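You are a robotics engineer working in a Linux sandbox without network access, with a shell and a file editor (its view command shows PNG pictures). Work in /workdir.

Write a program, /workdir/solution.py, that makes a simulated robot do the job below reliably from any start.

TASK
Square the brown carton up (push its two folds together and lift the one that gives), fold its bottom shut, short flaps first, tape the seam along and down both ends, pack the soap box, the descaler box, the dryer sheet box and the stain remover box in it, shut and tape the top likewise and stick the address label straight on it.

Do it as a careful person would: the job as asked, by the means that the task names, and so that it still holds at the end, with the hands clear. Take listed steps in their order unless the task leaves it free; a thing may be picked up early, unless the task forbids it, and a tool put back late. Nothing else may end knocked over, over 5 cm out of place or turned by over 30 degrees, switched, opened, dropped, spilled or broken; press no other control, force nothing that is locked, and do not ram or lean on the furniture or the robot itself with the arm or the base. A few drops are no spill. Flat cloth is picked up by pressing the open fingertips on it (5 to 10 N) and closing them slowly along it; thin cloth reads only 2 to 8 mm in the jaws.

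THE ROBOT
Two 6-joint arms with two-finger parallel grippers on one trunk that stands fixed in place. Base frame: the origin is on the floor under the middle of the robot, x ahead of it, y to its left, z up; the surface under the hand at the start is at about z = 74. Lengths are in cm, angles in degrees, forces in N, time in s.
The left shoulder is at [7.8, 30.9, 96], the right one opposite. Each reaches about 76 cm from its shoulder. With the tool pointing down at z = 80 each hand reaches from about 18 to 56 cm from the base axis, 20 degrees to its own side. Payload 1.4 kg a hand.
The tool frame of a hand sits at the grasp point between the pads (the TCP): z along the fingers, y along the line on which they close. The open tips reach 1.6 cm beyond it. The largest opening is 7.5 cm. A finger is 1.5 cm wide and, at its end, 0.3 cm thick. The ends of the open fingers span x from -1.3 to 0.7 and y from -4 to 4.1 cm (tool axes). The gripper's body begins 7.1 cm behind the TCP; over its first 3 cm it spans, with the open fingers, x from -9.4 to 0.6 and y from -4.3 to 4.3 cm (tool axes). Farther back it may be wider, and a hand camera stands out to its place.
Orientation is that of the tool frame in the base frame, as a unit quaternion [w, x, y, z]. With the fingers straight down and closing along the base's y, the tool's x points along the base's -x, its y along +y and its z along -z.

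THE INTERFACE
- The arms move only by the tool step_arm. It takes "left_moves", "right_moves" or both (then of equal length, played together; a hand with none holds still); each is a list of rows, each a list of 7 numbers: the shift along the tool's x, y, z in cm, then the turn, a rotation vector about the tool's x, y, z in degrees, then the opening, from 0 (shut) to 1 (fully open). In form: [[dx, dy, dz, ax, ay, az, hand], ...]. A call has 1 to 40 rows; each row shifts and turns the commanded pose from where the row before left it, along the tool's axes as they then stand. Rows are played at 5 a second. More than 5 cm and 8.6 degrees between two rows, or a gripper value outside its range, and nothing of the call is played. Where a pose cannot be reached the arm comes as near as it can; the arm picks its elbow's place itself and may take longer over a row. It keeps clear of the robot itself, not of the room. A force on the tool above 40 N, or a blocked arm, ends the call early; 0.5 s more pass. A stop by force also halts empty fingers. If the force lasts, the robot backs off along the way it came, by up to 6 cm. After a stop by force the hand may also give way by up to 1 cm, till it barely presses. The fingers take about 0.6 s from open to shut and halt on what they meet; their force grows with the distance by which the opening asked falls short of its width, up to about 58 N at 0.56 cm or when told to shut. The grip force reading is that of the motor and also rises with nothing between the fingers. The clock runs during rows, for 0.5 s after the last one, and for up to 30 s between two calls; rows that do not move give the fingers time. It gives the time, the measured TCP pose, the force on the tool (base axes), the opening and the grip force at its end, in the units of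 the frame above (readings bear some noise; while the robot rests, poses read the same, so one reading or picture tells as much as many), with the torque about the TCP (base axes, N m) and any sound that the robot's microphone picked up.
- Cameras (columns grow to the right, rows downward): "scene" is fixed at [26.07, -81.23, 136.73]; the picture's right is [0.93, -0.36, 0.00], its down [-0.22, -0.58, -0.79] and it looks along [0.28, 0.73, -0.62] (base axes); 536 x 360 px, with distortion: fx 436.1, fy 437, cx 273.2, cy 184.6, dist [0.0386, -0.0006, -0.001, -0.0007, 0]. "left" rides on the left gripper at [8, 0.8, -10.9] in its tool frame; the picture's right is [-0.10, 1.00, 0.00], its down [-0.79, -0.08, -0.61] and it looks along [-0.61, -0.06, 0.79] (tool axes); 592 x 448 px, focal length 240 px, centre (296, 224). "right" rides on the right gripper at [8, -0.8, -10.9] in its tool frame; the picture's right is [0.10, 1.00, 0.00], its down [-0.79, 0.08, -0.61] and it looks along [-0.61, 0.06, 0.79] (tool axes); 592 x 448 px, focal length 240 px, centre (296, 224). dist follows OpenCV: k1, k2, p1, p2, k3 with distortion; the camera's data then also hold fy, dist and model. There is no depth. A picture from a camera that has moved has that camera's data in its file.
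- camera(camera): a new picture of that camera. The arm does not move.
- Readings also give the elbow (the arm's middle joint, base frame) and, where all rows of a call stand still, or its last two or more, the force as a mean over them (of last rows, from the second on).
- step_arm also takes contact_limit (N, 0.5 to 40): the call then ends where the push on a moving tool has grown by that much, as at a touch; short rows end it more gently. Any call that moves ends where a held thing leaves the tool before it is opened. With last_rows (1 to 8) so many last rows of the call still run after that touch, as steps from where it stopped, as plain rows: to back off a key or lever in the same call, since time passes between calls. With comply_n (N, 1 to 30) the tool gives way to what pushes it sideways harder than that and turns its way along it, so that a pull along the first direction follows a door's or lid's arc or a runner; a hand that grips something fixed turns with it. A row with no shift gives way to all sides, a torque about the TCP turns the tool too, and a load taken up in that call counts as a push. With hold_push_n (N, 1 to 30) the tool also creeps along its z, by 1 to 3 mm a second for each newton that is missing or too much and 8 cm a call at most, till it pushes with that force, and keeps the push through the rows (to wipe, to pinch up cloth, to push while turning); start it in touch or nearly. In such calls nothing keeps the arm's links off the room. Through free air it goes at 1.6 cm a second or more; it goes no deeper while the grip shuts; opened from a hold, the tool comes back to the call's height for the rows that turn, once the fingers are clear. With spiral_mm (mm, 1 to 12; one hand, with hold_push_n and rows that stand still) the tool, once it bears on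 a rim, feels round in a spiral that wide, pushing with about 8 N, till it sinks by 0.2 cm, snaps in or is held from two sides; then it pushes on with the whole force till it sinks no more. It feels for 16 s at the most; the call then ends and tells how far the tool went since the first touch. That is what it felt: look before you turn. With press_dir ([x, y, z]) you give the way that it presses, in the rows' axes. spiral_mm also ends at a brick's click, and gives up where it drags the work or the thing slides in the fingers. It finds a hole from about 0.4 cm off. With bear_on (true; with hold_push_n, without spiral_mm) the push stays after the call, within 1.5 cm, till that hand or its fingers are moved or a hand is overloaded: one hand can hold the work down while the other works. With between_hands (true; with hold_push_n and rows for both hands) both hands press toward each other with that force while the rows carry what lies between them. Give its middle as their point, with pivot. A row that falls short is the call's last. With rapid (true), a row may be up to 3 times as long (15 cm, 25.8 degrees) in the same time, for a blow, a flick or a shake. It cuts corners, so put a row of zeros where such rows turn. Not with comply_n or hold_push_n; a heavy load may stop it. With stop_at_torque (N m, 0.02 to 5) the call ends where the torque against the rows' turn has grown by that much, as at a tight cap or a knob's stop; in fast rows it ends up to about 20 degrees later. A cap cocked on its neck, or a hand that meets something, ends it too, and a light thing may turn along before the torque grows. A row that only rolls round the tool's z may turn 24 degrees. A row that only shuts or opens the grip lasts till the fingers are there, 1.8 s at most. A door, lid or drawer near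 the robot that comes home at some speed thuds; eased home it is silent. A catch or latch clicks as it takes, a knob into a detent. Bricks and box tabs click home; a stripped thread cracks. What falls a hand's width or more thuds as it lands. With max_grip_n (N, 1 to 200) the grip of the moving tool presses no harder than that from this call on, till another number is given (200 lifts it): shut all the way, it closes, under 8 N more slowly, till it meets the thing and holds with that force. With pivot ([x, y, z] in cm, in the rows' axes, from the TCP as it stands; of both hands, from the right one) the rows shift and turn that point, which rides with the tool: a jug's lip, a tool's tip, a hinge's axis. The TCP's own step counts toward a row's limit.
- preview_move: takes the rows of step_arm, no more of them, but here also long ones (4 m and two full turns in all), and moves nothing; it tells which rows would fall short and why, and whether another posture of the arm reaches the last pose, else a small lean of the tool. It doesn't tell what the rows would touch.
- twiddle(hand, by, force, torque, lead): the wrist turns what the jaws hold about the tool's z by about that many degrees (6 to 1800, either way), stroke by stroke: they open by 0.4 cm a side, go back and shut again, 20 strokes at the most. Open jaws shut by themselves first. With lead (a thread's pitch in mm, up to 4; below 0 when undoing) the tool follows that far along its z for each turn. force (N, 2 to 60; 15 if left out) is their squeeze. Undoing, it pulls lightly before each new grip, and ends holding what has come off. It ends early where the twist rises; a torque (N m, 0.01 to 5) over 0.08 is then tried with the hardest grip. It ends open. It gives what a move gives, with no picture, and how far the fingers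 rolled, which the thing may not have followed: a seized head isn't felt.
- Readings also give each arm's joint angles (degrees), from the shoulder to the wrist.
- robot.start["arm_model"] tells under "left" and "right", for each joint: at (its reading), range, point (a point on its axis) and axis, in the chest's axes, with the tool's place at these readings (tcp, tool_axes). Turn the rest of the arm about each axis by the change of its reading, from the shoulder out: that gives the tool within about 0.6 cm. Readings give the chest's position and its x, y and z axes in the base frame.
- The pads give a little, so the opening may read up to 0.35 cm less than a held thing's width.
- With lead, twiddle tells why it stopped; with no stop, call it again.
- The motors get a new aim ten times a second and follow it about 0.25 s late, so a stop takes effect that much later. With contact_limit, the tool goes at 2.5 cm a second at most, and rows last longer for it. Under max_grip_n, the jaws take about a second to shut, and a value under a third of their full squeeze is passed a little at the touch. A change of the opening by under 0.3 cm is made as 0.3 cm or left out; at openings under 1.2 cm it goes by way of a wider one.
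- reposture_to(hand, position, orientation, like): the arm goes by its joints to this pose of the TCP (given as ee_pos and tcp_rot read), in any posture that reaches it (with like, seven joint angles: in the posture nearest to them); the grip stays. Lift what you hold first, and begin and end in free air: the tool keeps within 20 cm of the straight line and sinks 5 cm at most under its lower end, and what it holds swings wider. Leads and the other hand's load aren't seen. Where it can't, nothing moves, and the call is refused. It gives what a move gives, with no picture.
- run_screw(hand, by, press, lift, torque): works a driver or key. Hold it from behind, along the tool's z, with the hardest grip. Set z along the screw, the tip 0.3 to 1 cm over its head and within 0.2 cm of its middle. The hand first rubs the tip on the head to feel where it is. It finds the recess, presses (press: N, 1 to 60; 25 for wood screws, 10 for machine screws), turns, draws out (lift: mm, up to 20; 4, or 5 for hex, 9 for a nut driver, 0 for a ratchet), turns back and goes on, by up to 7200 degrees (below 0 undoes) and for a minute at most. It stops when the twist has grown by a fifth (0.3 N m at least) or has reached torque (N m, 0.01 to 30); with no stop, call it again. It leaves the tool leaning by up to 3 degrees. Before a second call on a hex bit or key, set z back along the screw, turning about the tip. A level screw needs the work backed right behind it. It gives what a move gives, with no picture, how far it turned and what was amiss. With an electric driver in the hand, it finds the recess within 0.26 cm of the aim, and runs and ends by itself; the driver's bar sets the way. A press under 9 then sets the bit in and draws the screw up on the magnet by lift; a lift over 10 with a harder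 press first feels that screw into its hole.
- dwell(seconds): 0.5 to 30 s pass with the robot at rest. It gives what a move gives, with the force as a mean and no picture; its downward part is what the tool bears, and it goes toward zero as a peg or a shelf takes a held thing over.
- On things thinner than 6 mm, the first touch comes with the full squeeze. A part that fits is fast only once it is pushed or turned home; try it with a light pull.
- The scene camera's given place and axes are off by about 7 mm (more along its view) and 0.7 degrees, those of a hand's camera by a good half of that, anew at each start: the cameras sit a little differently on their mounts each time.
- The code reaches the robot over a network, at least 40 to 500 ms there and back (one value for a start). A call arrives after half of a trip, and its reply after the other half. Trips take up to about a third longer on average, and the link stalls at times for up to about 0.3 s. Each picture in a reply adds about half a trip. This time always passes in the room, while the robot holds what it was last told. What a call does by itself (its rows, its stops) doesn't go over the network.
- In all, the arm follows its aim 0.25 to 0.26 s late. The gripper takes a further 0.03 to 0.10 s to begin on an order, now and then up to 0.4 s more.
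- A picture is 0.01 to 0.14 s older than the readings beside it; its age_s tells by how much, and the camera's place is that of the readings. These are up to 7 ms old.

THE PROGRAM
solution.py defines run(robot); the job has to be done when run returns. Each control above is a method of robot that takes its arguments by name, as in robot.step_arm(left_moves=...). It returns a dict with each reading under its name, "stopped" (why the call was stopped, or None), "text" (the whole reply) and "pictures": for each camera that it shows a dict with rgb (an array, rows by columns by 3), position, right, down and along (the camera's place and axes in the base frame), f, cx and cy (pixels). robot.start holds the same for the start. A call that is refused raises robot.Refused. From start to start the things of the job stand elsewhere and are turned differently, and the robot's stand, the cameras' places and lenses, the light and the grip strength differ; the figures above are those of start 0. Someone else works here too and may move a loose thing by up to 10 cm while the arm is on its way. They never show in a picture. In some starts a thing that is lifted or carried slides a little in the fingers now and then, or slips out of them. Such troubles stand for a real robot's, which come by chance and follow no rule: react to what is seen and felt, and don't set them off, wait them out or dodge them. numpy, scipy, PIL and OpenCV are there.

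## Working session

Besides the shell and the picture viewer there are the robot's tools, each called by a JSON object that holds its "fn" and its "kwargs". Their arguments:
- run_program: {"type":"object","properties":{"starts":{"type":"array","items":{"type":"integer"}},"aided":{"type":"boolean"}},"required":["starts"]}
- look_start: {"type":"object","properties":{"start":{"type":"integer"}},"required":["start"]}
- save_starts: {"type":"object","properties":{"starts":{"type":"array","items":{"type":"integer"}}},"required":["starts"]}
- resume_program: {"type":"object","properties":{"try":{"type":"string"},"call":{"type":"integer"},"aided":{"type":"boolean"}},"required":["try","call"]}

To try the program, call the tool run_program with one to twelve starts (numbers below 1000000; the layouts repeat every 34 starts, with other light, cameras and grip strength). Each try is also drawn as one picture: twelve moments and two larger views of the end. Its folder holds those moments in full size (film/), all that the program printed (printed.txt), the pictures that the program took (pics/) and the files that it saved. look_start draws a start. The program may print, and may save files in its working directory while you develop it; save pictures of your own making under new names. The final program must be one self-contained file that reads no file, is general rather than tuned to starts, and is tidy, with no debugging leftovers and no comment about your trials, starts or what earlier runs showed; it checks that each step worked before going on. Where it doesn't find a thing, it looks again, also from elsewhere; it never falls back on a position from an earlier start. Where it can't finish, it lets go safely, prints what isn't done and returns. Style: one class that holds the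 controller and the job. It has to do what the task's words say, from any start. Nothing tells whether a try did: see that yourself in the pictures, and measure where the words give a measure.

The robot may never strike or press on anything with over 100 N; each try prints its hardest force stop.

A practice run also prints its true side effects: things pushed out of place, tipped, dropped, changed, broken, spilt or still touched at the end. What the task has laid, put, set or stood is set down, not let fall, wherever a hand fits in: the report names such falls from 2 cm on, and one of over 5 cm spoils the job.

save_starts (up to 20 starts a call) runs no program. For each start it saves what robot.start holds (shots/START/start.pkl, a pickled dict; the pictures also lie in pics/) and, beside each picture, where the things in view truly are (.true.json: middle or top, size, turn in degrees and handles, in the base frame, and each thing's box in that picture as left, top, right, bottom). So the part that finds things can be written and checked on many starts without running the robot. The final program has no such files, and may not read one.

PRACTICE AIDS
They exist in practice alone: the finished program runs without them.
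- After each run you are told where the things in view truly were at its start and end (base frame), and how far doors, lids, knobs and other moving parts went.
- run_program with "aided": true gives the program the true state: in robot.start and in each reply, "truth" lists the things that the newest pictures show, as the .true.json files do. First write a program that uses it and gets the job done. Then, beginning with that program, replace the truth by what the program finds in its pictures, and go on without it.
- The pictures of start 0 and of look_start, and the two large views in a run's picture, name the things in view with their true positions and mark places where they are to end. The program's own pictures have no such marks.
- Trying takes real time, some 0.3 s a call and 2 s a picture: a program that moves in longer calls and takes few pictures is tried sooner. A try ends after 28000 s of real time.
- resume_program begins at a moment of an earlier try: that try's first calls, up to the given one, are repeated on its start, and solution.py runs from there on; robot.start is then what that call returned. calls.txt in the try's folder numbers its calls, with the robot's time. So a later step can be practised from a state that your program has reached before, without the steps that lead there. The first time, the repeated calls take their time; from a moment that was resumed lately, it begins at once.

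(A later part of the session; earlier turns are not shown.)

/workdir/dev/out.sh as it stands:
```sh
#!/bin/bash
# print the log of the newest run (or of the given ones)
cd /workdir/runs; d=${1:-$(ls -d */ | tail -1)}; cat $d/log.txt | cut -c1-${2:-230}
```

{"fn": "run_program", "kwargs": {"starts": [3,16,8,22,1,7], "aided": true}}

```text
start 3: the program ran to its end; ended at 163 s after 124 calls; force stops 0; side effects: none; picture: runs/072_start3/film.png
truly, at the start (base frame, cm): brown carton middle [42.4, -1.5, 74.2], turned -90.0 degrees; soap box middle [29.6, 16.2, 75.6], turned 169.0 degrees; brown carton inside top [37.9, -1.5, 81.8], turned -90.0 degrees; descaler box middle [44.7, 35.2, 76.1], turned 68.0 degrees; dryer sheet box middle [46.5, 22.9, 75.8], turned 116.0 degrees; stain remover box middle [57.9, 13.4, 75.8], turned -13.0 degrees; address label middle [56.9, 25.5, 81.5], turned -90.0 degrees; brown carton back bottom flap middle [33.5, -16.5, 75.1], turned to 0.0 degrees (shut 90.0, open 0.0); brown carton front bottom flap middle [33.5, -1.5, 74.2], turned to 0.0 degrees (shut 90.0, open 0.0); brown carton left bottom flap middle [33.9, 1.5, 74.8], turned to 0.0 degrees (shut 90.0, open 0.0); brown carton right bottom flap middle [33.9, -19.5, 74.4], turned to -0.0 degrees (shut 90.0, open 0.0); brown carton back wall middle [42.4, -16.5, 75.1], turned to 178.0 degrees (shut 90.0, open 0.0); brown carton left wall middle [42.4, 1.5, 74.8], turned to 2.0 degrees (shut 90.0, open 0.0); brown carton right wall middle [42.4, -19.5, 74.4], turned to 2.0 degrees (shut 90.0, open 0.0); brown carton back top flap middle [51.3, -16.5, 75.1], turned to 0.0 degrees (shut 90.0, open 0.0); brown carton front top flap middle [51.3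, -1.5, 74.2], turned to 0.0 degrees (shut 90.0, open 0.0)
truly, at the end (base frame, cm): brown carton middle [42.3, 4.0, 74.2], turned -92.0 degrees; soap box middle [29.3, 18.0, 75.6], turned -177.0 degrees; brown carton inside top [37.9, 4.2, 81.8], turned -92.0 degrees; descaler box middle [44.7, 35.2, 76.1], turned 68.0 degrees; dryer sheet box middle [46.5, 22.9, 75.8], turned 116.0 degrees; stain remover box middle [58.5, 14.7, 75.8], turned -28.0 degrees; address label middle [56.9, 25.5, 81.5], turned -90.0 degrees; brown carton back bottom flap middle [32.9, -10.6, 75.1], turned to 0.0 degrees (shut 90.0, open 0.0); brown carton right bottom flap middle [33.2, -13.7, 74.4], turned to -0.0 degrees (shut 90.0, open 0.0); brown carton back wall middle [41.8, -11.0, 75.1], turned to 178.0 degrees (shut 90.0, open 0.0); brown carton right wall middle [41.7, -14.0, 74.4], turned to 2.0 degrees (shut 90.0, open 0.0); brown carton left bottom flap middle [34.0, 7.3, 74.8], turned to 0.0 degrees (shut 90.0, open 0.0); brown carton left wall middle [42.4, 7.0, 74.8], turned to 2.0 degrees (shut 90.0, open 0.0); brown carton right top flap middle [50.1, -14.3, 74.4], turned to -0.0 degrees (shut 90.0, open 0.0); brown carton back top flap middle [50.6, -11.3, 75.1], turned to 0.0 degrees (shut 90.0, open 0.0); brown carton front bottom flap middle [33.4, 4.3, 74.2], turned to 0.0 degrees (shut 90.0, open 0.0)
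truly, parts that move: brown carton back bottom flap turns from 90 (shut) to 0 (open) degrees: 0 at the start, 0 to 0 on the way, 0 at the end; brown carton front bottom flap turns from 90 (shut) to 0 (open) degrees: 0 at the start, 0 to 0 on the way, 0 at the end; brown carton left bottom flap turns from 90 (shut) to 0 (open) degrees: 0 at the start, 0 to 0 on the way, 0 at the end; brown carton right bottom flap turns from 90 (shut) to 0 (open) degrees: -0 at the start, -0 to -0 on the way, -0 at the end; brown carton back wall turns from 90 (shut) to 0 (open) degrees: 178 at the start, 178 to 178 on the way, 178 at the end; brown carton left wall turns from 90 (shut) to 0 (open) degrees: 2 at the start, 2 to 2 on the way, 2 at the end; brown carton right wall turns from 90 (shut) to 0 (open) degrees: 2 at the start, 2 to 2 on the way, 2 at the end; brown carton back top flap turns from 90 (shut) to 0 (open) degrees: 0 at the start, 0 to 0 on the way, 0 at the end
FAILED square_up the folds did not give

start 16: the program ran to its end; ended at 17 s after 11 calls; force stops 0; side effects: none; picture: runs/072_start16/film.png
truly, at the start (base frame, cm): brown carton middle [44.5, -6.7, 74.2], turned -117.0 degrees; soap box middle [42.7, 13.0, 75.6], turned 82.0 degrees; brown carton inside top [40.5, -4.7, 81.8], turned -117.0 degrees; descaler box middle [38.8, 26.7, 76.1], turned 29.0 degrees; dryer sheet box middle [59.0, 9.3, 75.8], turned 103.0 degrees; stain remover box middle [63.9, -8.3, 75.8], turned -77.0 degrees; address label middle [50.2, 27.6, 81.5], turned -104.0 degrees; label feeder middle [52.7, 27.0, 77.7], turned -104.0 degrees; brown carton left bottom flap middle [38.3, -0.2, 74.8], turned to 0.0 degrees (shut 90.0, open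 0.0); brown carton front bottom flap middle [36.6, -2.7, 74.2], turned to 0.0 degrees (shut 90.0, open 0.0); brown carton right wall middle [36.3, -22.8, 74.4], turned to 2.0 degrees (shut 90.0, open 0.0); red tape gun middle [51.0, -44.9, 76.9], turned 24.0 degrees; brown carton right top flap middle [43.9, -26.6, 74.4], turned to -0.0 degrees (shut 90.0, open 0.0); brown carton right bottom flap middle [28.8, -18.9, 74.4], turned to -0.0 degrees (shut 90.0, open 0.0); brown carton left wall middle [45.9, -4.0, 74.8], turned to 2.0 degrees (shut 90.0, open 0.0); brown carton back wall middle [37.7, -20.1, 75.1], turned to 178.0 degrees (shut 90.0, open 0.0)
truly, at the end (base frame, cm): brown carton middle [44.5, -6.7, 74.2], turned -117.0 degrees; soap box middle [42.7, 13.0, 75.6], turned 82.0 degrees; brown carton inside top [40.5, -4.7, 81.8], turned -117.0 degrees; descaler box middle [38.8, 26.7, 76.1], turned 29.0 degrees; dryer sheet box middle [59.0, 9.3, 75.8], turned 103.0 degrees; stain remover box middle [63.9, -8.3, 75.8], turned -77.0 degrees; address label middle [50.2, 27.6, 81.5], turned -104.0 degrees; label feeder middle [52.7, 27.0, 77.7], turned -104.0 degrees; brown carton left bottom flap middle [38.3, -0.2, 74.8], turned to 0.0 degrees (shut 90.0, open 0.0); pump housing middle [37.5, 51.0, 77.2], turned -90.0 degrees; brown carton front bottom flap middle [36.6, -2.7, 74.2], turned to 0.0 degrees (shut 90.0, open 0.0); red tape gun middle [51.0, -44.9, 76.9], turned 24.0 degrees; brown carton left wall middle [45.9, -4.0, 74.8], turned to 2.0 degrees (shut 90.0, open 0.0); brown carton right top flap middle [43.9, -26.6, 74.4], turned to -0.0 degrees (shut 90.0, open 0.0); scrap tray middle [49.4, 52.0, 75.2], turned -90.0 degrees
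truly, parts that move: brown carton left bottom flap turns from 90 (shut) to 0 (open) degrees: 0 at the start, 0 to 0 on the way, 0 at the end; brown carton front bottom flap turns from 90 (shut) to 0 (open) degrees: 0 at the start, 0 to 0 on the way, 0 at the end; brown carton right wall turns from 90 (shut) to 0 (open) degrees: 2 at the start, 2 to 2 on the way, 2 at the end; brown carton right top flap turns from 90 (shut) to 0 (open) degrees: -0 at the start, -0 to -0 on the way, -0 at the end; brown carton right bottom flap turns from 90 (shut) to 0 (open) degrees: -0 at the start, -0 to -0 on the way, -0 at the end; brown carton left wall turns from 90 (shut) to 0 (open) degrees: 2 at the start, 2 to 2 on the way, 2 at the end; brown carton back wall turns from 90 (shut) to 0 (open) degrees: 178 at the start, 178 to 178 on the way, 178 at the end; brown carton back bottom flap turns from 90 (shut) to 0 (open) degrees: 0 at the start, 0 to 0 on the way, 0 at the end
FAILED clear_space the left arm has no clear way to [58. 10. 86.]

start 8: the program ran to its end; ended at 185 s after 124 calls; force stops 0; side effects: none; picture: runs/072_start8/film.png
truly, at the start (base frame, cm): brown carton middle [42.9, -9.0, 74.2], turned -62.0 degrees; soap box middle [52.6, 30.5, 75.6], turned 129.0 degrees; brown carton inside top [39.0, -11.1, 81.8], turned -62.0 degrees; descaler box middle [39.1, 27.6, 76.1], turned -132.0 degrees; dryer sheet box middle [44.3, 13.9, 75.8], turned -144.0 degrees; stain remover box middle [62.4, -6.6, 75.8], turned 93.0 degrees; address label middle [66.0, 19.8, 81.5], turned -112.0 degrees; pump housing middle [42.5, 51.0, 77.2], turned -90.0 degrees; brown carton back bottom flap middle [42.1, -26.4, 75.1], turned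 to 0.0 degrees (shut 90.0, open 0.0); brown carton right bottom flap middle [43.9, -28.8, 74.4], turned to -0.0 degrees (shut 90.0, open 0.0); red tape gun middle [55.4, -46.5, 76.9], turned 22.0 degrees; pump gasket middle [49.9, 71.0, 81.3], turned -90.0 degrees; scrap tray middle [54.4, 52.0, 75.2], turned -90.0 degrees; brown carton back wall middle [50.0, -22.2, 75.1], turned to 178.0 degrees (shut 90.0, open 0.0); brown carton front bottom flap middle [35.1, -13.1, 74.2], turned to 0.0 degrees (shut 90.0, open 0.0); brown carton left bottom flap middle [34.0, -10.3, 74.8], turned to 0.0 degrees (shut 90.0, open 0.0)
truly, at the end (base frame, cm): brown carton middle [39.8, -3.1, 74.2], turned -66.0 degrees; soap box middle [52.6, 30.5, 75.6], turned 129.0 degrees; brown carton inside top [35.7, -4.9, 81.8], turned -66.0 degrees; descaler box middle [39.1, 27.6, 76.1], turned -132.0 degrees; dryer sheet box middle [44.2, 14.0, 75.8], turned -145.0 degrees; stain remover box middle [62.4, -6.6, 75.8], turned 93.0 degrees; address label middle [66.0, 19.8, 81.5], turned -112.0 degrees; brown carton back bottom flap middle [37.9, -20.4, 75.1], turned to 0.0 degrees (shut 90.0, open 0.0); brown carton left bottom flap middle [30.8, -3.8, 74.8], turned to 0.0 degrees (shut 90.0, open 0.0); brown carton back wall middle [46.0, -16.7, 75.1], turned to 178.0 degrees (shut 90.0, open 0.0); brown carton left wall middle [38.6, -0.3, 74.8], turned to 2.0 degrees (shut 90.0, open 0.0); brown carton back top flap middle [54.1, -13.1, 75.1], turned to 0.0 degrees (shut 90.0, open 0.0); brown carton front top flap middle [47.9, 0.6, 74.2], turned to 0.0 degrees (shut 90.0, open 0.0); brown carton left top flap middle [46.3, 3.2, 74.8], turned to 0.0 degrees (shut 90.0, open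 0.0); pump housing middle [42.5, 51.0, 77.2], turned -90.0 degrees
truly, parts that move: brown carton back bottom flap turns from 90 (shut) to 0 (open) degrees: 0 at the start, 0 to 0 on the way, 0 at the end; brown carton right bottom flap turns from 90 (shut) to 0 (open) degrees: -0 at the start, -0 to -0 on the way, -0 at the end; brown carton back wall turns from 90 (shut) to 0 (open) degrees: 178 at the start, 178 to 178 on the way, 178 at the end; brown carton front bottom flap turns from 90 (shut) to 0 (open) degrees: 0 at the start, 0 to 0 on the way, 0 at the end; brown carton left bottom flap turns from 90 (shut) to 0 (open) degrees: 0 at the start, 0 to 0 on the way, 0 at the end; brown carton left wall turns from 90 (shut) to 0 (open) degrees: 2 at the start, 2 to 2 on the way, 2 at the end; brown carton left top flap turns from 90 (shut) to 0 (open) degrees: 0 at the start, 0 to 0 on the way, 0 at the end; brown carton front top flap turns from 90 (shut) to 0 (open) degrees: 0 at the start, 0 to 0 on the way, 0 at the end
FAILED square_up the folds did not give

start 22: the program ran to its end; ended at 234 s after 146 calls; force stops 0; side effects: none; picture: runs/072_start22/film.png
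truly, at the start (base frame, cm): brown carton middle [49.8, -14.7, 74.2], turned -87.0 degrees; soap box middle [40.0, 23.3, 75.6], turned -100.0 degrees; brown carton inside top [45.4, -14.9, 81.8], turned -87.0 degrees; descaler box middle [56.0, 4.8, 76.1], turned 112.0 degrees; dryer sheet box middle [42.9, 5.3, 75.8], turned 142.0 degrees; stain remover box middle [68.8, -19.2, 75.8], turned -118.0 degrees; address label middle [72.8, 7.4, 81.5], turned -65.0 degrees; brown carton front bottom flap middle [41.0, -15.1, 74.2], turned to 0.0 degrees (shut 90.0, open 0.0); brown carton left bottom flap middle [41.2, -12.0, 74.8], turned to 0.0 degrees (shut 90.0, open 0.0); brown carton back bottom flap middle [41.6, -30.0, 75.1], turned to 0.0 degrees (shut 90.0, open 0.0); pump housing middle [47.5, 41.0, 77.2], turned -90.0 degrees; brown carton left wall middle [49.7, -11.6, 74.8], turned to 2.0 degrees (shut 90.0, open 0.0); brown carton back wall middle [50.5, -29.6, 75.1], turned to 178.0 degrees (shut 90.0, open 0.0); brown carton left top flap middle [58.2, -11.3, 74.8], turned to 0.0 degrees (shut 90.0, open 0.0); brown carton front top flap middle [58.7, -14.3, 74.2], turned to 0.0 degrees (shut 90.0, open 0.0); brown carton back top flap middle [59.4, -29.2, 75.1], turned to 0.0 degrees (shut 90.0, open 0.0)
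truly, at the end (base frame, cm): brown carton middle [49.7, -8.5, 74.2], turned -92.0 degrees; soap box middle [40.0, 23.3, 75.6], turned -100.0 degrees; brown carton inside top [45.2, -8.3, 81.8], turned -92.0 degrees; descaler box middle [55.8, 19.5, 76.1], turned 119.0 degrees; dryer sheet box middle [47.0, 12.4, 75.8], turned -151.0 degrees; stain remover box middle [68.8, -19.2, 75.8], turned -118.0 degrees; address label middle [72.8, 7.4, 81.5], turned -65.0 degrees; brown carton back bottom flap middle [40.2, -23.1, 75.1], turned to 0.0 degrees (shut 90.0, open 0.0); brown carton front bottom flap middle [40.8, -8.1, 74.2], turned to 0.0 degrees (shut 90.0, open 0.0); brown carton left bottom flap middle [41.3, -5.1, 74.8], turned to 0.0 degrees (shut 90.0, open 0.0); brown carton back wall middle [49.1, -23.5, 75.1], turned to 178.0 degrees (shut 90.0, open 0.0); pump housing middle [47.5, 41.0, 77.2], turned -90.0 degrees; brown carton left wall middle [49.8, -5.5, 74.8], turned to 2.0 degrees (shut 90.0, open 0.0); brown carton back top flap middle [58.0, -23.8, 75.1], turned to 0.0 degrees (shut 90.0, open 0.0); brown carton front top flap middle [58.5, -8.8, 74.2], turned to 0.0 degrees (shut 90.0, open 0.0); brown carton left top flap middle [58.3, -5.8, 74.8], turned to 0.0 degrees (shut 90.0, open 0.0)
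truly, parts that move: brown carton front bottom flap turns from 90 (shut) to 0 (open) degrees: 0 at the start, 0 to 0 on the way, 0 at the end; brown carton left bottom flap turns from 90 (shut) to 0 (open) degrees: 0 at the start, 0 to 0 on the way, 0 at the end; brown carton back bottom flap turns from 90 (shut) to 0 (open) degrees: 0 at the start, 0 to 0 on the way, 0 at the end; brown carton left wall turns from 90 (shut) to 0 (open) degrees: 2 at the start, 2 to 2 on the way, 2 at the end; brown carton back wall turns from 90 (shut) to 0 (open) degrees: 178 at the start, 178 to 178 on the way, 178 at the end; brown carton left top flap turns from 90 (shut) to 0 (open) degrees: 0 at the start, 0 to 0 on the way, 0 at the end; brown carton front top flap turns from 90 (shut) to 0 (open) degrees: 0 at the start, 0 to 0 on the way, 0 at the end; brown carton back top flap turns from 90 (shut) to 0 (open) degrees: 0 at the start, 0 to 0 on the way, 0 at the end
FAILED square_up the folds did not give

start 1: the program ran to its end; ended at 293 s after 158 calls; force stops 0; side effects: none; picture: runs/072_start1/film.png
truly, at the start (base frame, cm): brown carton middle [39.8, -24.8, 74.2], turned -104.0 degrees; soap box middle [32.0, 0.8, 75.6], turned -64.0 degrees; brown carton inside top [35.5, -23.7, 81.8], turned -104.0 degrees; descaler box middle [47.8, 8.6, 76.1], turned -116.0 degrees; dryer sheet box middle [42.7, -4.9, 75.8], turned 171.0 degrees; stain remover box middle [60.8, -8.0, 75.8], turned 2.0 degrees; address label middle [59.2, 6.3, 81.5], turned -98.0 degrees; pump housing middle [37.5, 36.0, 77.2], turned -90.0 degrees; brown carton left bottom flap middle [32.3, -19.8, 74.8], turned to 0.0 degrees (shut 90.0, open 0.0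); brown carton front bottom flap middle [31.2, -22.6, 74.2], turned to 0.0 degrees (shut 90.0, open 0.0); brown carton left wall middle [40.5, -21.9, 74.8], turned to 2.0 degrees (shut 90.0, open 0.0); brown carton back bottom flap middle [27.4, -37.1, 75.1], turned to 0.0 degrees (shut 90.0, open 0.0); pump gasket middle [44.9, 56.0, 81.3], turned -90.0 degrees; brown carton left top flap middle [48.8, -24.0, 74.8], turned to 0.0 degrees (shut 90.0, open 0.0); brown carton back wall middle [36.0, -39.3, 75.1], turned to 178.0 degrees (shut 90.0, open 0.0); brown carton front top flap middle [48.4, -27.0, 74.2], turned to 0.0 degrees (shut 90.0, open 0.0)
truly, at the end (base frame, cm): brown carton middle [38.7, -18.7, 74.2], turned -108.0 degrees; soap box middle [34.4, 7.2, 75.6], turned -31.0 degrees; brown carton inside top [34.5, -17.3, 81.8], turned -108.0 degrees; descaler box middle [47.8, 8.6, 76.1], turned -116.0 degrees; dryer sheet box middle [40.5, 16.0, 75.8], turned -117.0 degrees; stain remover box middle [52.7, 19.6, 75.8], turned 2.0 degrees; address label middle [59.2, 6.3, 81.5], turned -98.0 degrees; brown carton left bottom flap middle [31.6, -13.2, 74.8], turned to 0.0 degrees (shut 90.0, open 0.0); brown carton front bottom flap middle [30.3, -16.0, 74.2], turned to 0.0 degrees (shut 90.0, open 0.0); brown carton left wall middle [39.7, -15.8, 74.8], turned to 2.0 degrees (shut 90.0, open 0.0); pump housing middle [37.5, 36.0, 77.2], turned -90.0 degrees; brown carton back bottom flap middle [25.7, -30.2, 75.1], turned to 0.0 degrees (shut 90.0, open 0.0); brown carton back wall middle [34.1, -33.0, 75.1], turned to 178.0 degrees (shut 90.0, open 0.0); brown carton left top flap middle [47.7, -18.5, 74.8], turned to 0.0 degrees (shut 90.0, open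 0.0); brown carton front top flap middle [47.2, -21.4, 74.2], turned to 0.0 degrees (shut 90.0, open 0.0); brown carton back top flap middle [42.6, -35.7, 75.1], turned to 0.0 degrees (shut 90.0, open 0.0)
truly, parts that move: brown carton left bottom flap turns from 90 (shut) to 0 (open) degrees: 0 at the start, 0 to 0 on the way, 0 at the end; brown carton front bottom flap turns from 90 (shut) to 0 (open) degrees: 0 at the start, 0 to 0 on the way, 0 at the end; brown carton left wall turns from 90 (shut) to 0 (open) degrees: 2 at the start, 2 to 4.5 on the way, 2 at the end; brown carton back bottom flap turns from 90 (shut) to 0 (open) degrees: 0 at the start, 0 to 0 on the way, 0 at the end; brown carton left top flap turns from 90 (shut) to 0 (open) degrees: 0 at the start, 0 to 0 on the way, 0 at the end; brown carton back wall turns from 90 (shut) to 0 (open) degrees: 178 at the start, 175.5 to 178 on the way, 178 at the end; brown carton front top flap turns from 90 (shut) to 0 (open) degrees: 0 at the start, 0 to 0 on the way, 0 at the end; brown carton back top flap turns from 90 (shut) to 0 (open) degrees: 0 at the start, 0 to 0 on the way, 0 at the end
FAILED square_up the folds did not give

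start 7: the program ran to its end; ended at 326 s after 189 calls; force stops 0; side effects: none; picture: runs/072_start7/film.png
truly, at the start (base frame, cm): brown carton middle [37.4, -11.5, 74.2], turned -90.0 degrees; soap box middle [35.1, 4.5, 75.6], turned -27.0 degrees; brown carton inside top [32.9, -11.5, 81.8], turned -90.0 degrees; descaler box middle [23.8, 4.6, 76.1], turned -94.0 degrees; dryer sheet box middle [41.5, 18.4, 75.8], turned -179.0 degrees; stain remover box middle [54.8, -13.0, 75.8], turned 73.0 degrees; address label middle [51.9, 15.5, 81.5], turned -90.0 degrees; pump housing middle [32.5, 46.0, 77.2], turned -90.0 degrees; brown carton front bottom flap middle [28.5, -11.5, 74.2], turned to 0.0 degrees (shut 90.0, open 0.0); brown carton left bottom flap middle [28.9, -8.5, 74.8], turned to 0.0 degrees (shut 90.0, open 0.0); brown carton back bottom flap middle [28.5, -26.5, 75.1], turned to 0.0 degrees (shut 90.0, open 0.0); brown carton left wall middle [37.4, -8.5, 74.8], turned to 2.0 degrees (shut 90.0, open 0.0); brown carton back wall middle [37.4, -26.5, 75.1], turned to 178.0 degrees (shut 90.0, open 0.0); brown carton right bottom flap middle [28.9, -29.5, 74.4], turned to -0.0 degrees (shut 90.0, open 0.0); brown carton right wall middle [37.4, -29.5, 74.4], turned to 2.0 degrees (shut 90.0, open 0.0); brown carton left top flap middle [45.9, -8.5, 74.8], turned to 0.0 degrees (shut 90.0, open 0.0)
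truly, at the end (base frame, cm): brown carton middle [31.8, -14.8, 86.6], turned -90.0 degrees; soap box middle [29.8, 22.5, 75.6], turned 61.0 degrees; descaler box middle [23.7, 7.4, 76.1], turned -86.0 degrees; dryer sheet box middle [41.5, 18.4, 75.8], turned -179.0 degrees; stain remover box middle [36.2, 10.2, 75.8], turned -177.0 degrees; address label middle [51.9, 15.5, 81.5], turned -90.0 degrees; brown carton right bottom flap middle [39.4, -24.6, 95.1], turned to -1.4 degrees (shut 90.0, open 0.0); brown carton front bottom flap middle [31.7, -14.8, 95.5], turned to -1.0 degrees (shut 90.0, open 0.0); brown carton left bottom flap middle [39.5, -3.7, 95.1], turned to 8.9 degrees (shut 90.0, open 0.0); brown carton right wall middle [39.4, -24.5, 86.6], turned to 97.4 degrees (shut 90.0, open 0.0); brown carton left wall middle [39.4, -3.1, 86.6], turned to 97.4 degrees (shut 90.0, open 0.0); brown carton back bottom flap middle [47.0, -12.8, 95.5], turned to -0.0 degrees (shut 90.0, open 0.0); brown carton right top flap middle [39.4, -24.5, 78.2], turned to 0.0 degrees (shut 90.0, open 0.0); brown carton back wall middle [47.0, -12.8, 86.6], turned to 82.6 degrees (shut 90.0, open 0.0); brown carton front top flap middle [31.9, -14.8, 77.8], turned to 1.1 degrees (shut 90.0, open 0.0); brown carton left top flap middle [39.4, -3.2, 78.2], turned to 1.0 degrees (shut 90.0, open 0.0)
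truly, parts that move: brown carton front bottom flap turns from 90 (shut) to 0 (open) degrees: 0 at the start, -1 to 0.3 on the way, -1 at the end; brown carton left bottom flap turns from 90 (shut) to 0 (open) degrees: 0 at the start, 0 to 21.4 on the way, 8.9 at the end; brown carton back bottom flap turns from 90 (shut) to 0 (open) degrees: 0 at the start, -4.2 to 5.7 on the way, -0 at the end; brown carton left wall turns from 90 (shut) to 0 (open) degrees: 2 at the start, 2 to 135 on the way, 97.4 at the end; brown carton back wall turns from 90 (shut) to 0 (open) degrees: 178 at the start, 45 to 178 on the way, 82.6 at the end; brown carton right bottom flap turns from 90 (shut) to 0 (open) degrees: -0 at the start, -4.1 to -0 on the way, -1.4 at the end; brown carton right wall turns from 90 (shut) to 0 (open) degrees: 2 at the start, 2 to 135 on the way, 97.4 at the end; brown carton left top flap turns from 90 (shut) to 0 (open) degrees: 0 at the start, 0 to 1.4 on the way, 1 at the end
FAILED fold_flaps the left flap stuck
```

```bash
cd /workdir; dev/out.sh 072_start3 200 | sed -n 1,45p; echo; dev/out.sh 072_start16 200 | tail -8
```

```text
CKPT survey call 0
== survey
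#1 travel:540/look_round:604/survey:664 R[ 30.4 -45.3 102.9] e0.5 F2 g7.50 C[42.4 -9.1 74.6] y90 uz0 w0 sk88  
#2 travel:540/look_round:604/survey:664 L[ 29.9   3.1 102.9] e0.2 F1 g7.50 C[42.4 -9.  74.6] y90 uz0 w0 sk88  
#6 travel:540/look_round:604/survey:664 L[ 32.5  23.9 103.1] e0.2 F3 g7.50 C[42.4 -9.  74.6] y90 uz1 w0 sk88  
#7 travel:540/look_round:604/survey:664 R[ 32.4 -18.1 103.1] e0.2 F1 g7.50 C[42.4 -9.  74.7] y90 uz1 w0 sk88  
   cart[-0.6  0.  -0.2] gun[-0.6  0.2  1.3] labe[-1.3  0.  -0.1] soap[-0.4  0.2  1.2] desc[-0.2  0.8  0.5] drye[-1.3  0.   0.4] stai[-1.   0.4  1.8] edge 25 back 68 left 50
   spot [ 41.  -19.8] gun [ 50.4 -39.3  11.3] flat [41.8 -9.  74.6] 90 offsets [-1.3 -0.5  0.8  1.2 -2.4  0.5  0.1  0.2 -0.6  1.   0.   0.8]
CKPT clear_space call 10
== clear_space
CKPT square_up call 10
== square_up
#11 travel:540/open_tube:854/square_up:826 R[ 41.6 -29.4  79.7] e0.3 F4 g1.41 C[42.4 -9.  74.6] y90 uz-0 w0 sk88  
#12 travel:540/open_tube:855/square_up:826 L[41.5 10.4 79.9] e0.4 F4 g0.00 C[42.4 -9.  74.6] y90 uz1 w-1 sk88  
   saw folds True [-0.8  0.1  0.3] q0.90 offsets [-1.1 -0.8  0.9  1.2 -2.3  0.8  0.3  0.1 -0.4  0.9  0.2  1. ]
#16 open_tube:862/square_up:826 L[41.5 10.7 74.3] e2.2 F7 g0.00 R[ 42.  -29.7  74.4] e1.7 F8 g1.39 C[42.4 -9.  74.6] y90 uz1 w0 sk88  
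       table left 0.14 lag 1.83
       table right 0.01 lag 1.43
#17 open_tube:865/square_up:826 L[41.3 10.2 74.3] e1.7 F9 g0.00 R[ 41.9 -27.2  74.5] e1.2 F2 g1.41 C[42.4 -8.7 74.6] y90 uz1 w-0 sk88  
#18 open_tube:875/square_up:826 L[41.4  9.9 74.4] e3.1 F10 g0.00 R[ 41.4 -26.   74.7] e4.1 F12 g1.33 C[42.2 -7.9 74.6] y89 uz1 w-0 sk88  
#19 leave_folds:898/open_tube:877/square_up:826 L[41.4 11.  82.1] e0.4 F2 g0.00 R[ 41.4 -27.1  82.2] e0.5 F1 g1.41 C[42.2 -7.9 74.6] y89 uz1 w-0 sk88  
#20 travel:540/look_round:604/find:637/find_flat_carton:645/squa R[ 30.3 -44.8 102.7] e0.5 F2 g7.48 C[42.2 -7.9 74.7] y89 uz0 w0 sk88  
#21 travel:540/look_round:604/find:637/find_flat_carton:645/squa L[ 29.8   2.8 102.7] e0.4 F3 g7.50 C[42.2 -7.9 74.6] y89 uz0 w-0 sk88  
#25 travel:540/look_round:604/find:637/find_flat_carton:645/squa L[ 32.3  24.2 103.2] e0.3 F2 g7.50 C[42.2 -8.  74.6] y89 uz1 w0 sk88  
#26 travel:540/look_round:604/find:637/find_flat_carton:645/squa R[ 32.5 -17.8 103. ] e0.2 F2 g7.48 C[42.2 -7.9 74.7] y89 uz1 w0 sk88  
#30 travel:540/open_tube:854/square_up:826 R[ 40.1 -28.1  79.8] e0.3 F2 g0.95 C[42.2 -7.9 74.6] y89 uz-0 w0 sk88  
#31 travel:540/open_tube:855/square_up:826 L[40.5 11.8 80. ] e0.3 F4 g0.00 C[42.2 -7.9 74.6] y89 uz1 w-1 sk88  
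   saw folds True [-0.8  0.1  0.2] q0.92 offsets [-1.  -0.6  0.8  1.1 -2.3  0.9  0.4  0.  -0.3  0.9  0.2  1.1]
#35 open_tube:862/square_up:826 L[40.4 11.8 74.2] e2.1 F7 g0.00 R[ 40.5 -28.6  74.3] e1.4 F7 g0.92 C[42.2 -7.9 74.6] y89 uz1 w-0 sk88  
       table left 0.05 lag 1.63
       table right -0.02 lag 1.33
#36 open_tube:865/square_up:826 L[40.3 11.5 74.3] e1.8 F10 g0.00 R[ 40.7 -26.4  74.4] e1.5 F5 g0.97 C[42.2 -7.9 74.6] y89 uz0 w0 sk88  
#37 open_tube:875/square_up:826 L[40.4 11.3 74.4] e3.2 F10 g0.00 R[ 40.1 -24.6  74.7] e3.4 F7 g0.88 C[42.1 -6.6 74.7] y88 uz1 w0 sk88  
#38 leave_folds:898/open_tube:877/square_up:826 L[40.2 12.3 81.8] e0.6 F1 g0.00 R[ 40.1 -25.5  82.4] e0.4 F1 g0.95 C[42.  -6.7 74.6] y88 uz0 w0 sk88  
#39 travel:540/look_round:604/find:637/find_flat_carton:645/squa R[ 30.3 -44.8 102.8] e0.3 F2 g7.50 C[42.  -6.7 74.7] y88 uz0 w-0 sk88  
#40 travel:540/look_round:604/find:637/find_flat_carton:645/squa L[ 30.2   3.1 102.9] e0.3 F3 g7.50 C[42.  -6.7 74.6] y88 uz0 w-0 sk88  
#44 travel:540/look_round:604/find:637/find_flat_carton:645/squa L[ 32.5  23.8 103. ] e0.2 F2 g7.50 C[42.  -6.7 74.6] y88 uz1 w-0 sk88  
#45 travel:540/look_round:604/find:637/find_flat_carton:645/squa R[ 32.5 -17.6 102.7] e0.5 F1 g7.50 C[42.  -6.7 74.7] y88 uz1 w0 sk88  
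#49 travel:540/open_tube:854/square_up:826 R[ 38.7 -27.4  79.4] e0.3 F2 g1.88 C[42.  -6.7 74.6] y88 uz-0 w-0 sk88  
#50 travel:540/open_tube:855/square_up:826 L[38.7 13.  79.9] e0.4 F1 g0.00 C[42.  -6.7 74.6] y88 uz1 w-0 sk88  
   saw folds True [-0.7  0.1  0.3] q0.90 offsets [-0.9 -0.6  0.7  1.2 -2.2  0.9  0.4 -0.  -0.2  0.8  0.1  1.1]
#54 open_tube:862/square_up:826 L[39.1 13.2 74.2] e1.9 F5 g0.00 R[ 39.2 -27.7  74.5] e1.4 F6 g1.83 C[42.  -6.7 74.6] y88 uz1 w-0 sk88  
       table left 0.05 lag 1.53
       table right -0.02 lag 1.24
#55 open_tube:865/square_up:826 L[39.1 12.9 74.3] e1.7 F9 g0.00 R[ 39.3 -25.3  74.6] e1.2 F6 g1.89 C[42.  -6.7 74.6] y88 uz1 w-0 sk88  

#6 travel:540/look_round:604/survey:664 L[ 32.3  23.9 102.9] e0.1 F3 g7.50 C[ 41.1 -13.4  74.6] y63 uz0 w0 sk88  
#7 travel:540/look_round:604/survey:664 R[ 32.3 -18.  103. ] e0.1 F1 g7.50 C[ 41.1 -13.4  74.6] y63 uz0 w-0 sk88  
   cart[-0.3 -0.1  0. ] gun[-0.2 -0.5  0.4] labe[-0.3 -0.3  0.1] soap[-0.4 -0.3  0.4] desc[-0.3 -0.4  0.1] drye[-0.5 -0.5 -1.1] stai[-0.5 -0.1 -0.3] edge 25 back 69 left 46
   spot [ 41. -21.] gun [ 53.9 -43.   24.4] flat [ 40.8 -13.5  74.6] 63 offsets [ 0.5  0.1 -0.1  0.8  1.8 -0.7  0.   0.3 -1.2  0.7  0.8 -0.6]
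CKPT clear_space call 10
== clear_space
#11 travel:540/park:1542/fetch:1483/clear_space:1478 R[ 21.9 -55.   98.8] e0.3 F4 g7.50 C[ 41.  -13.4  73.6] y62 uz6 w-0 sk88  
FAILED clear_space the left arm has no clear way to [58. 10. 86.]
```

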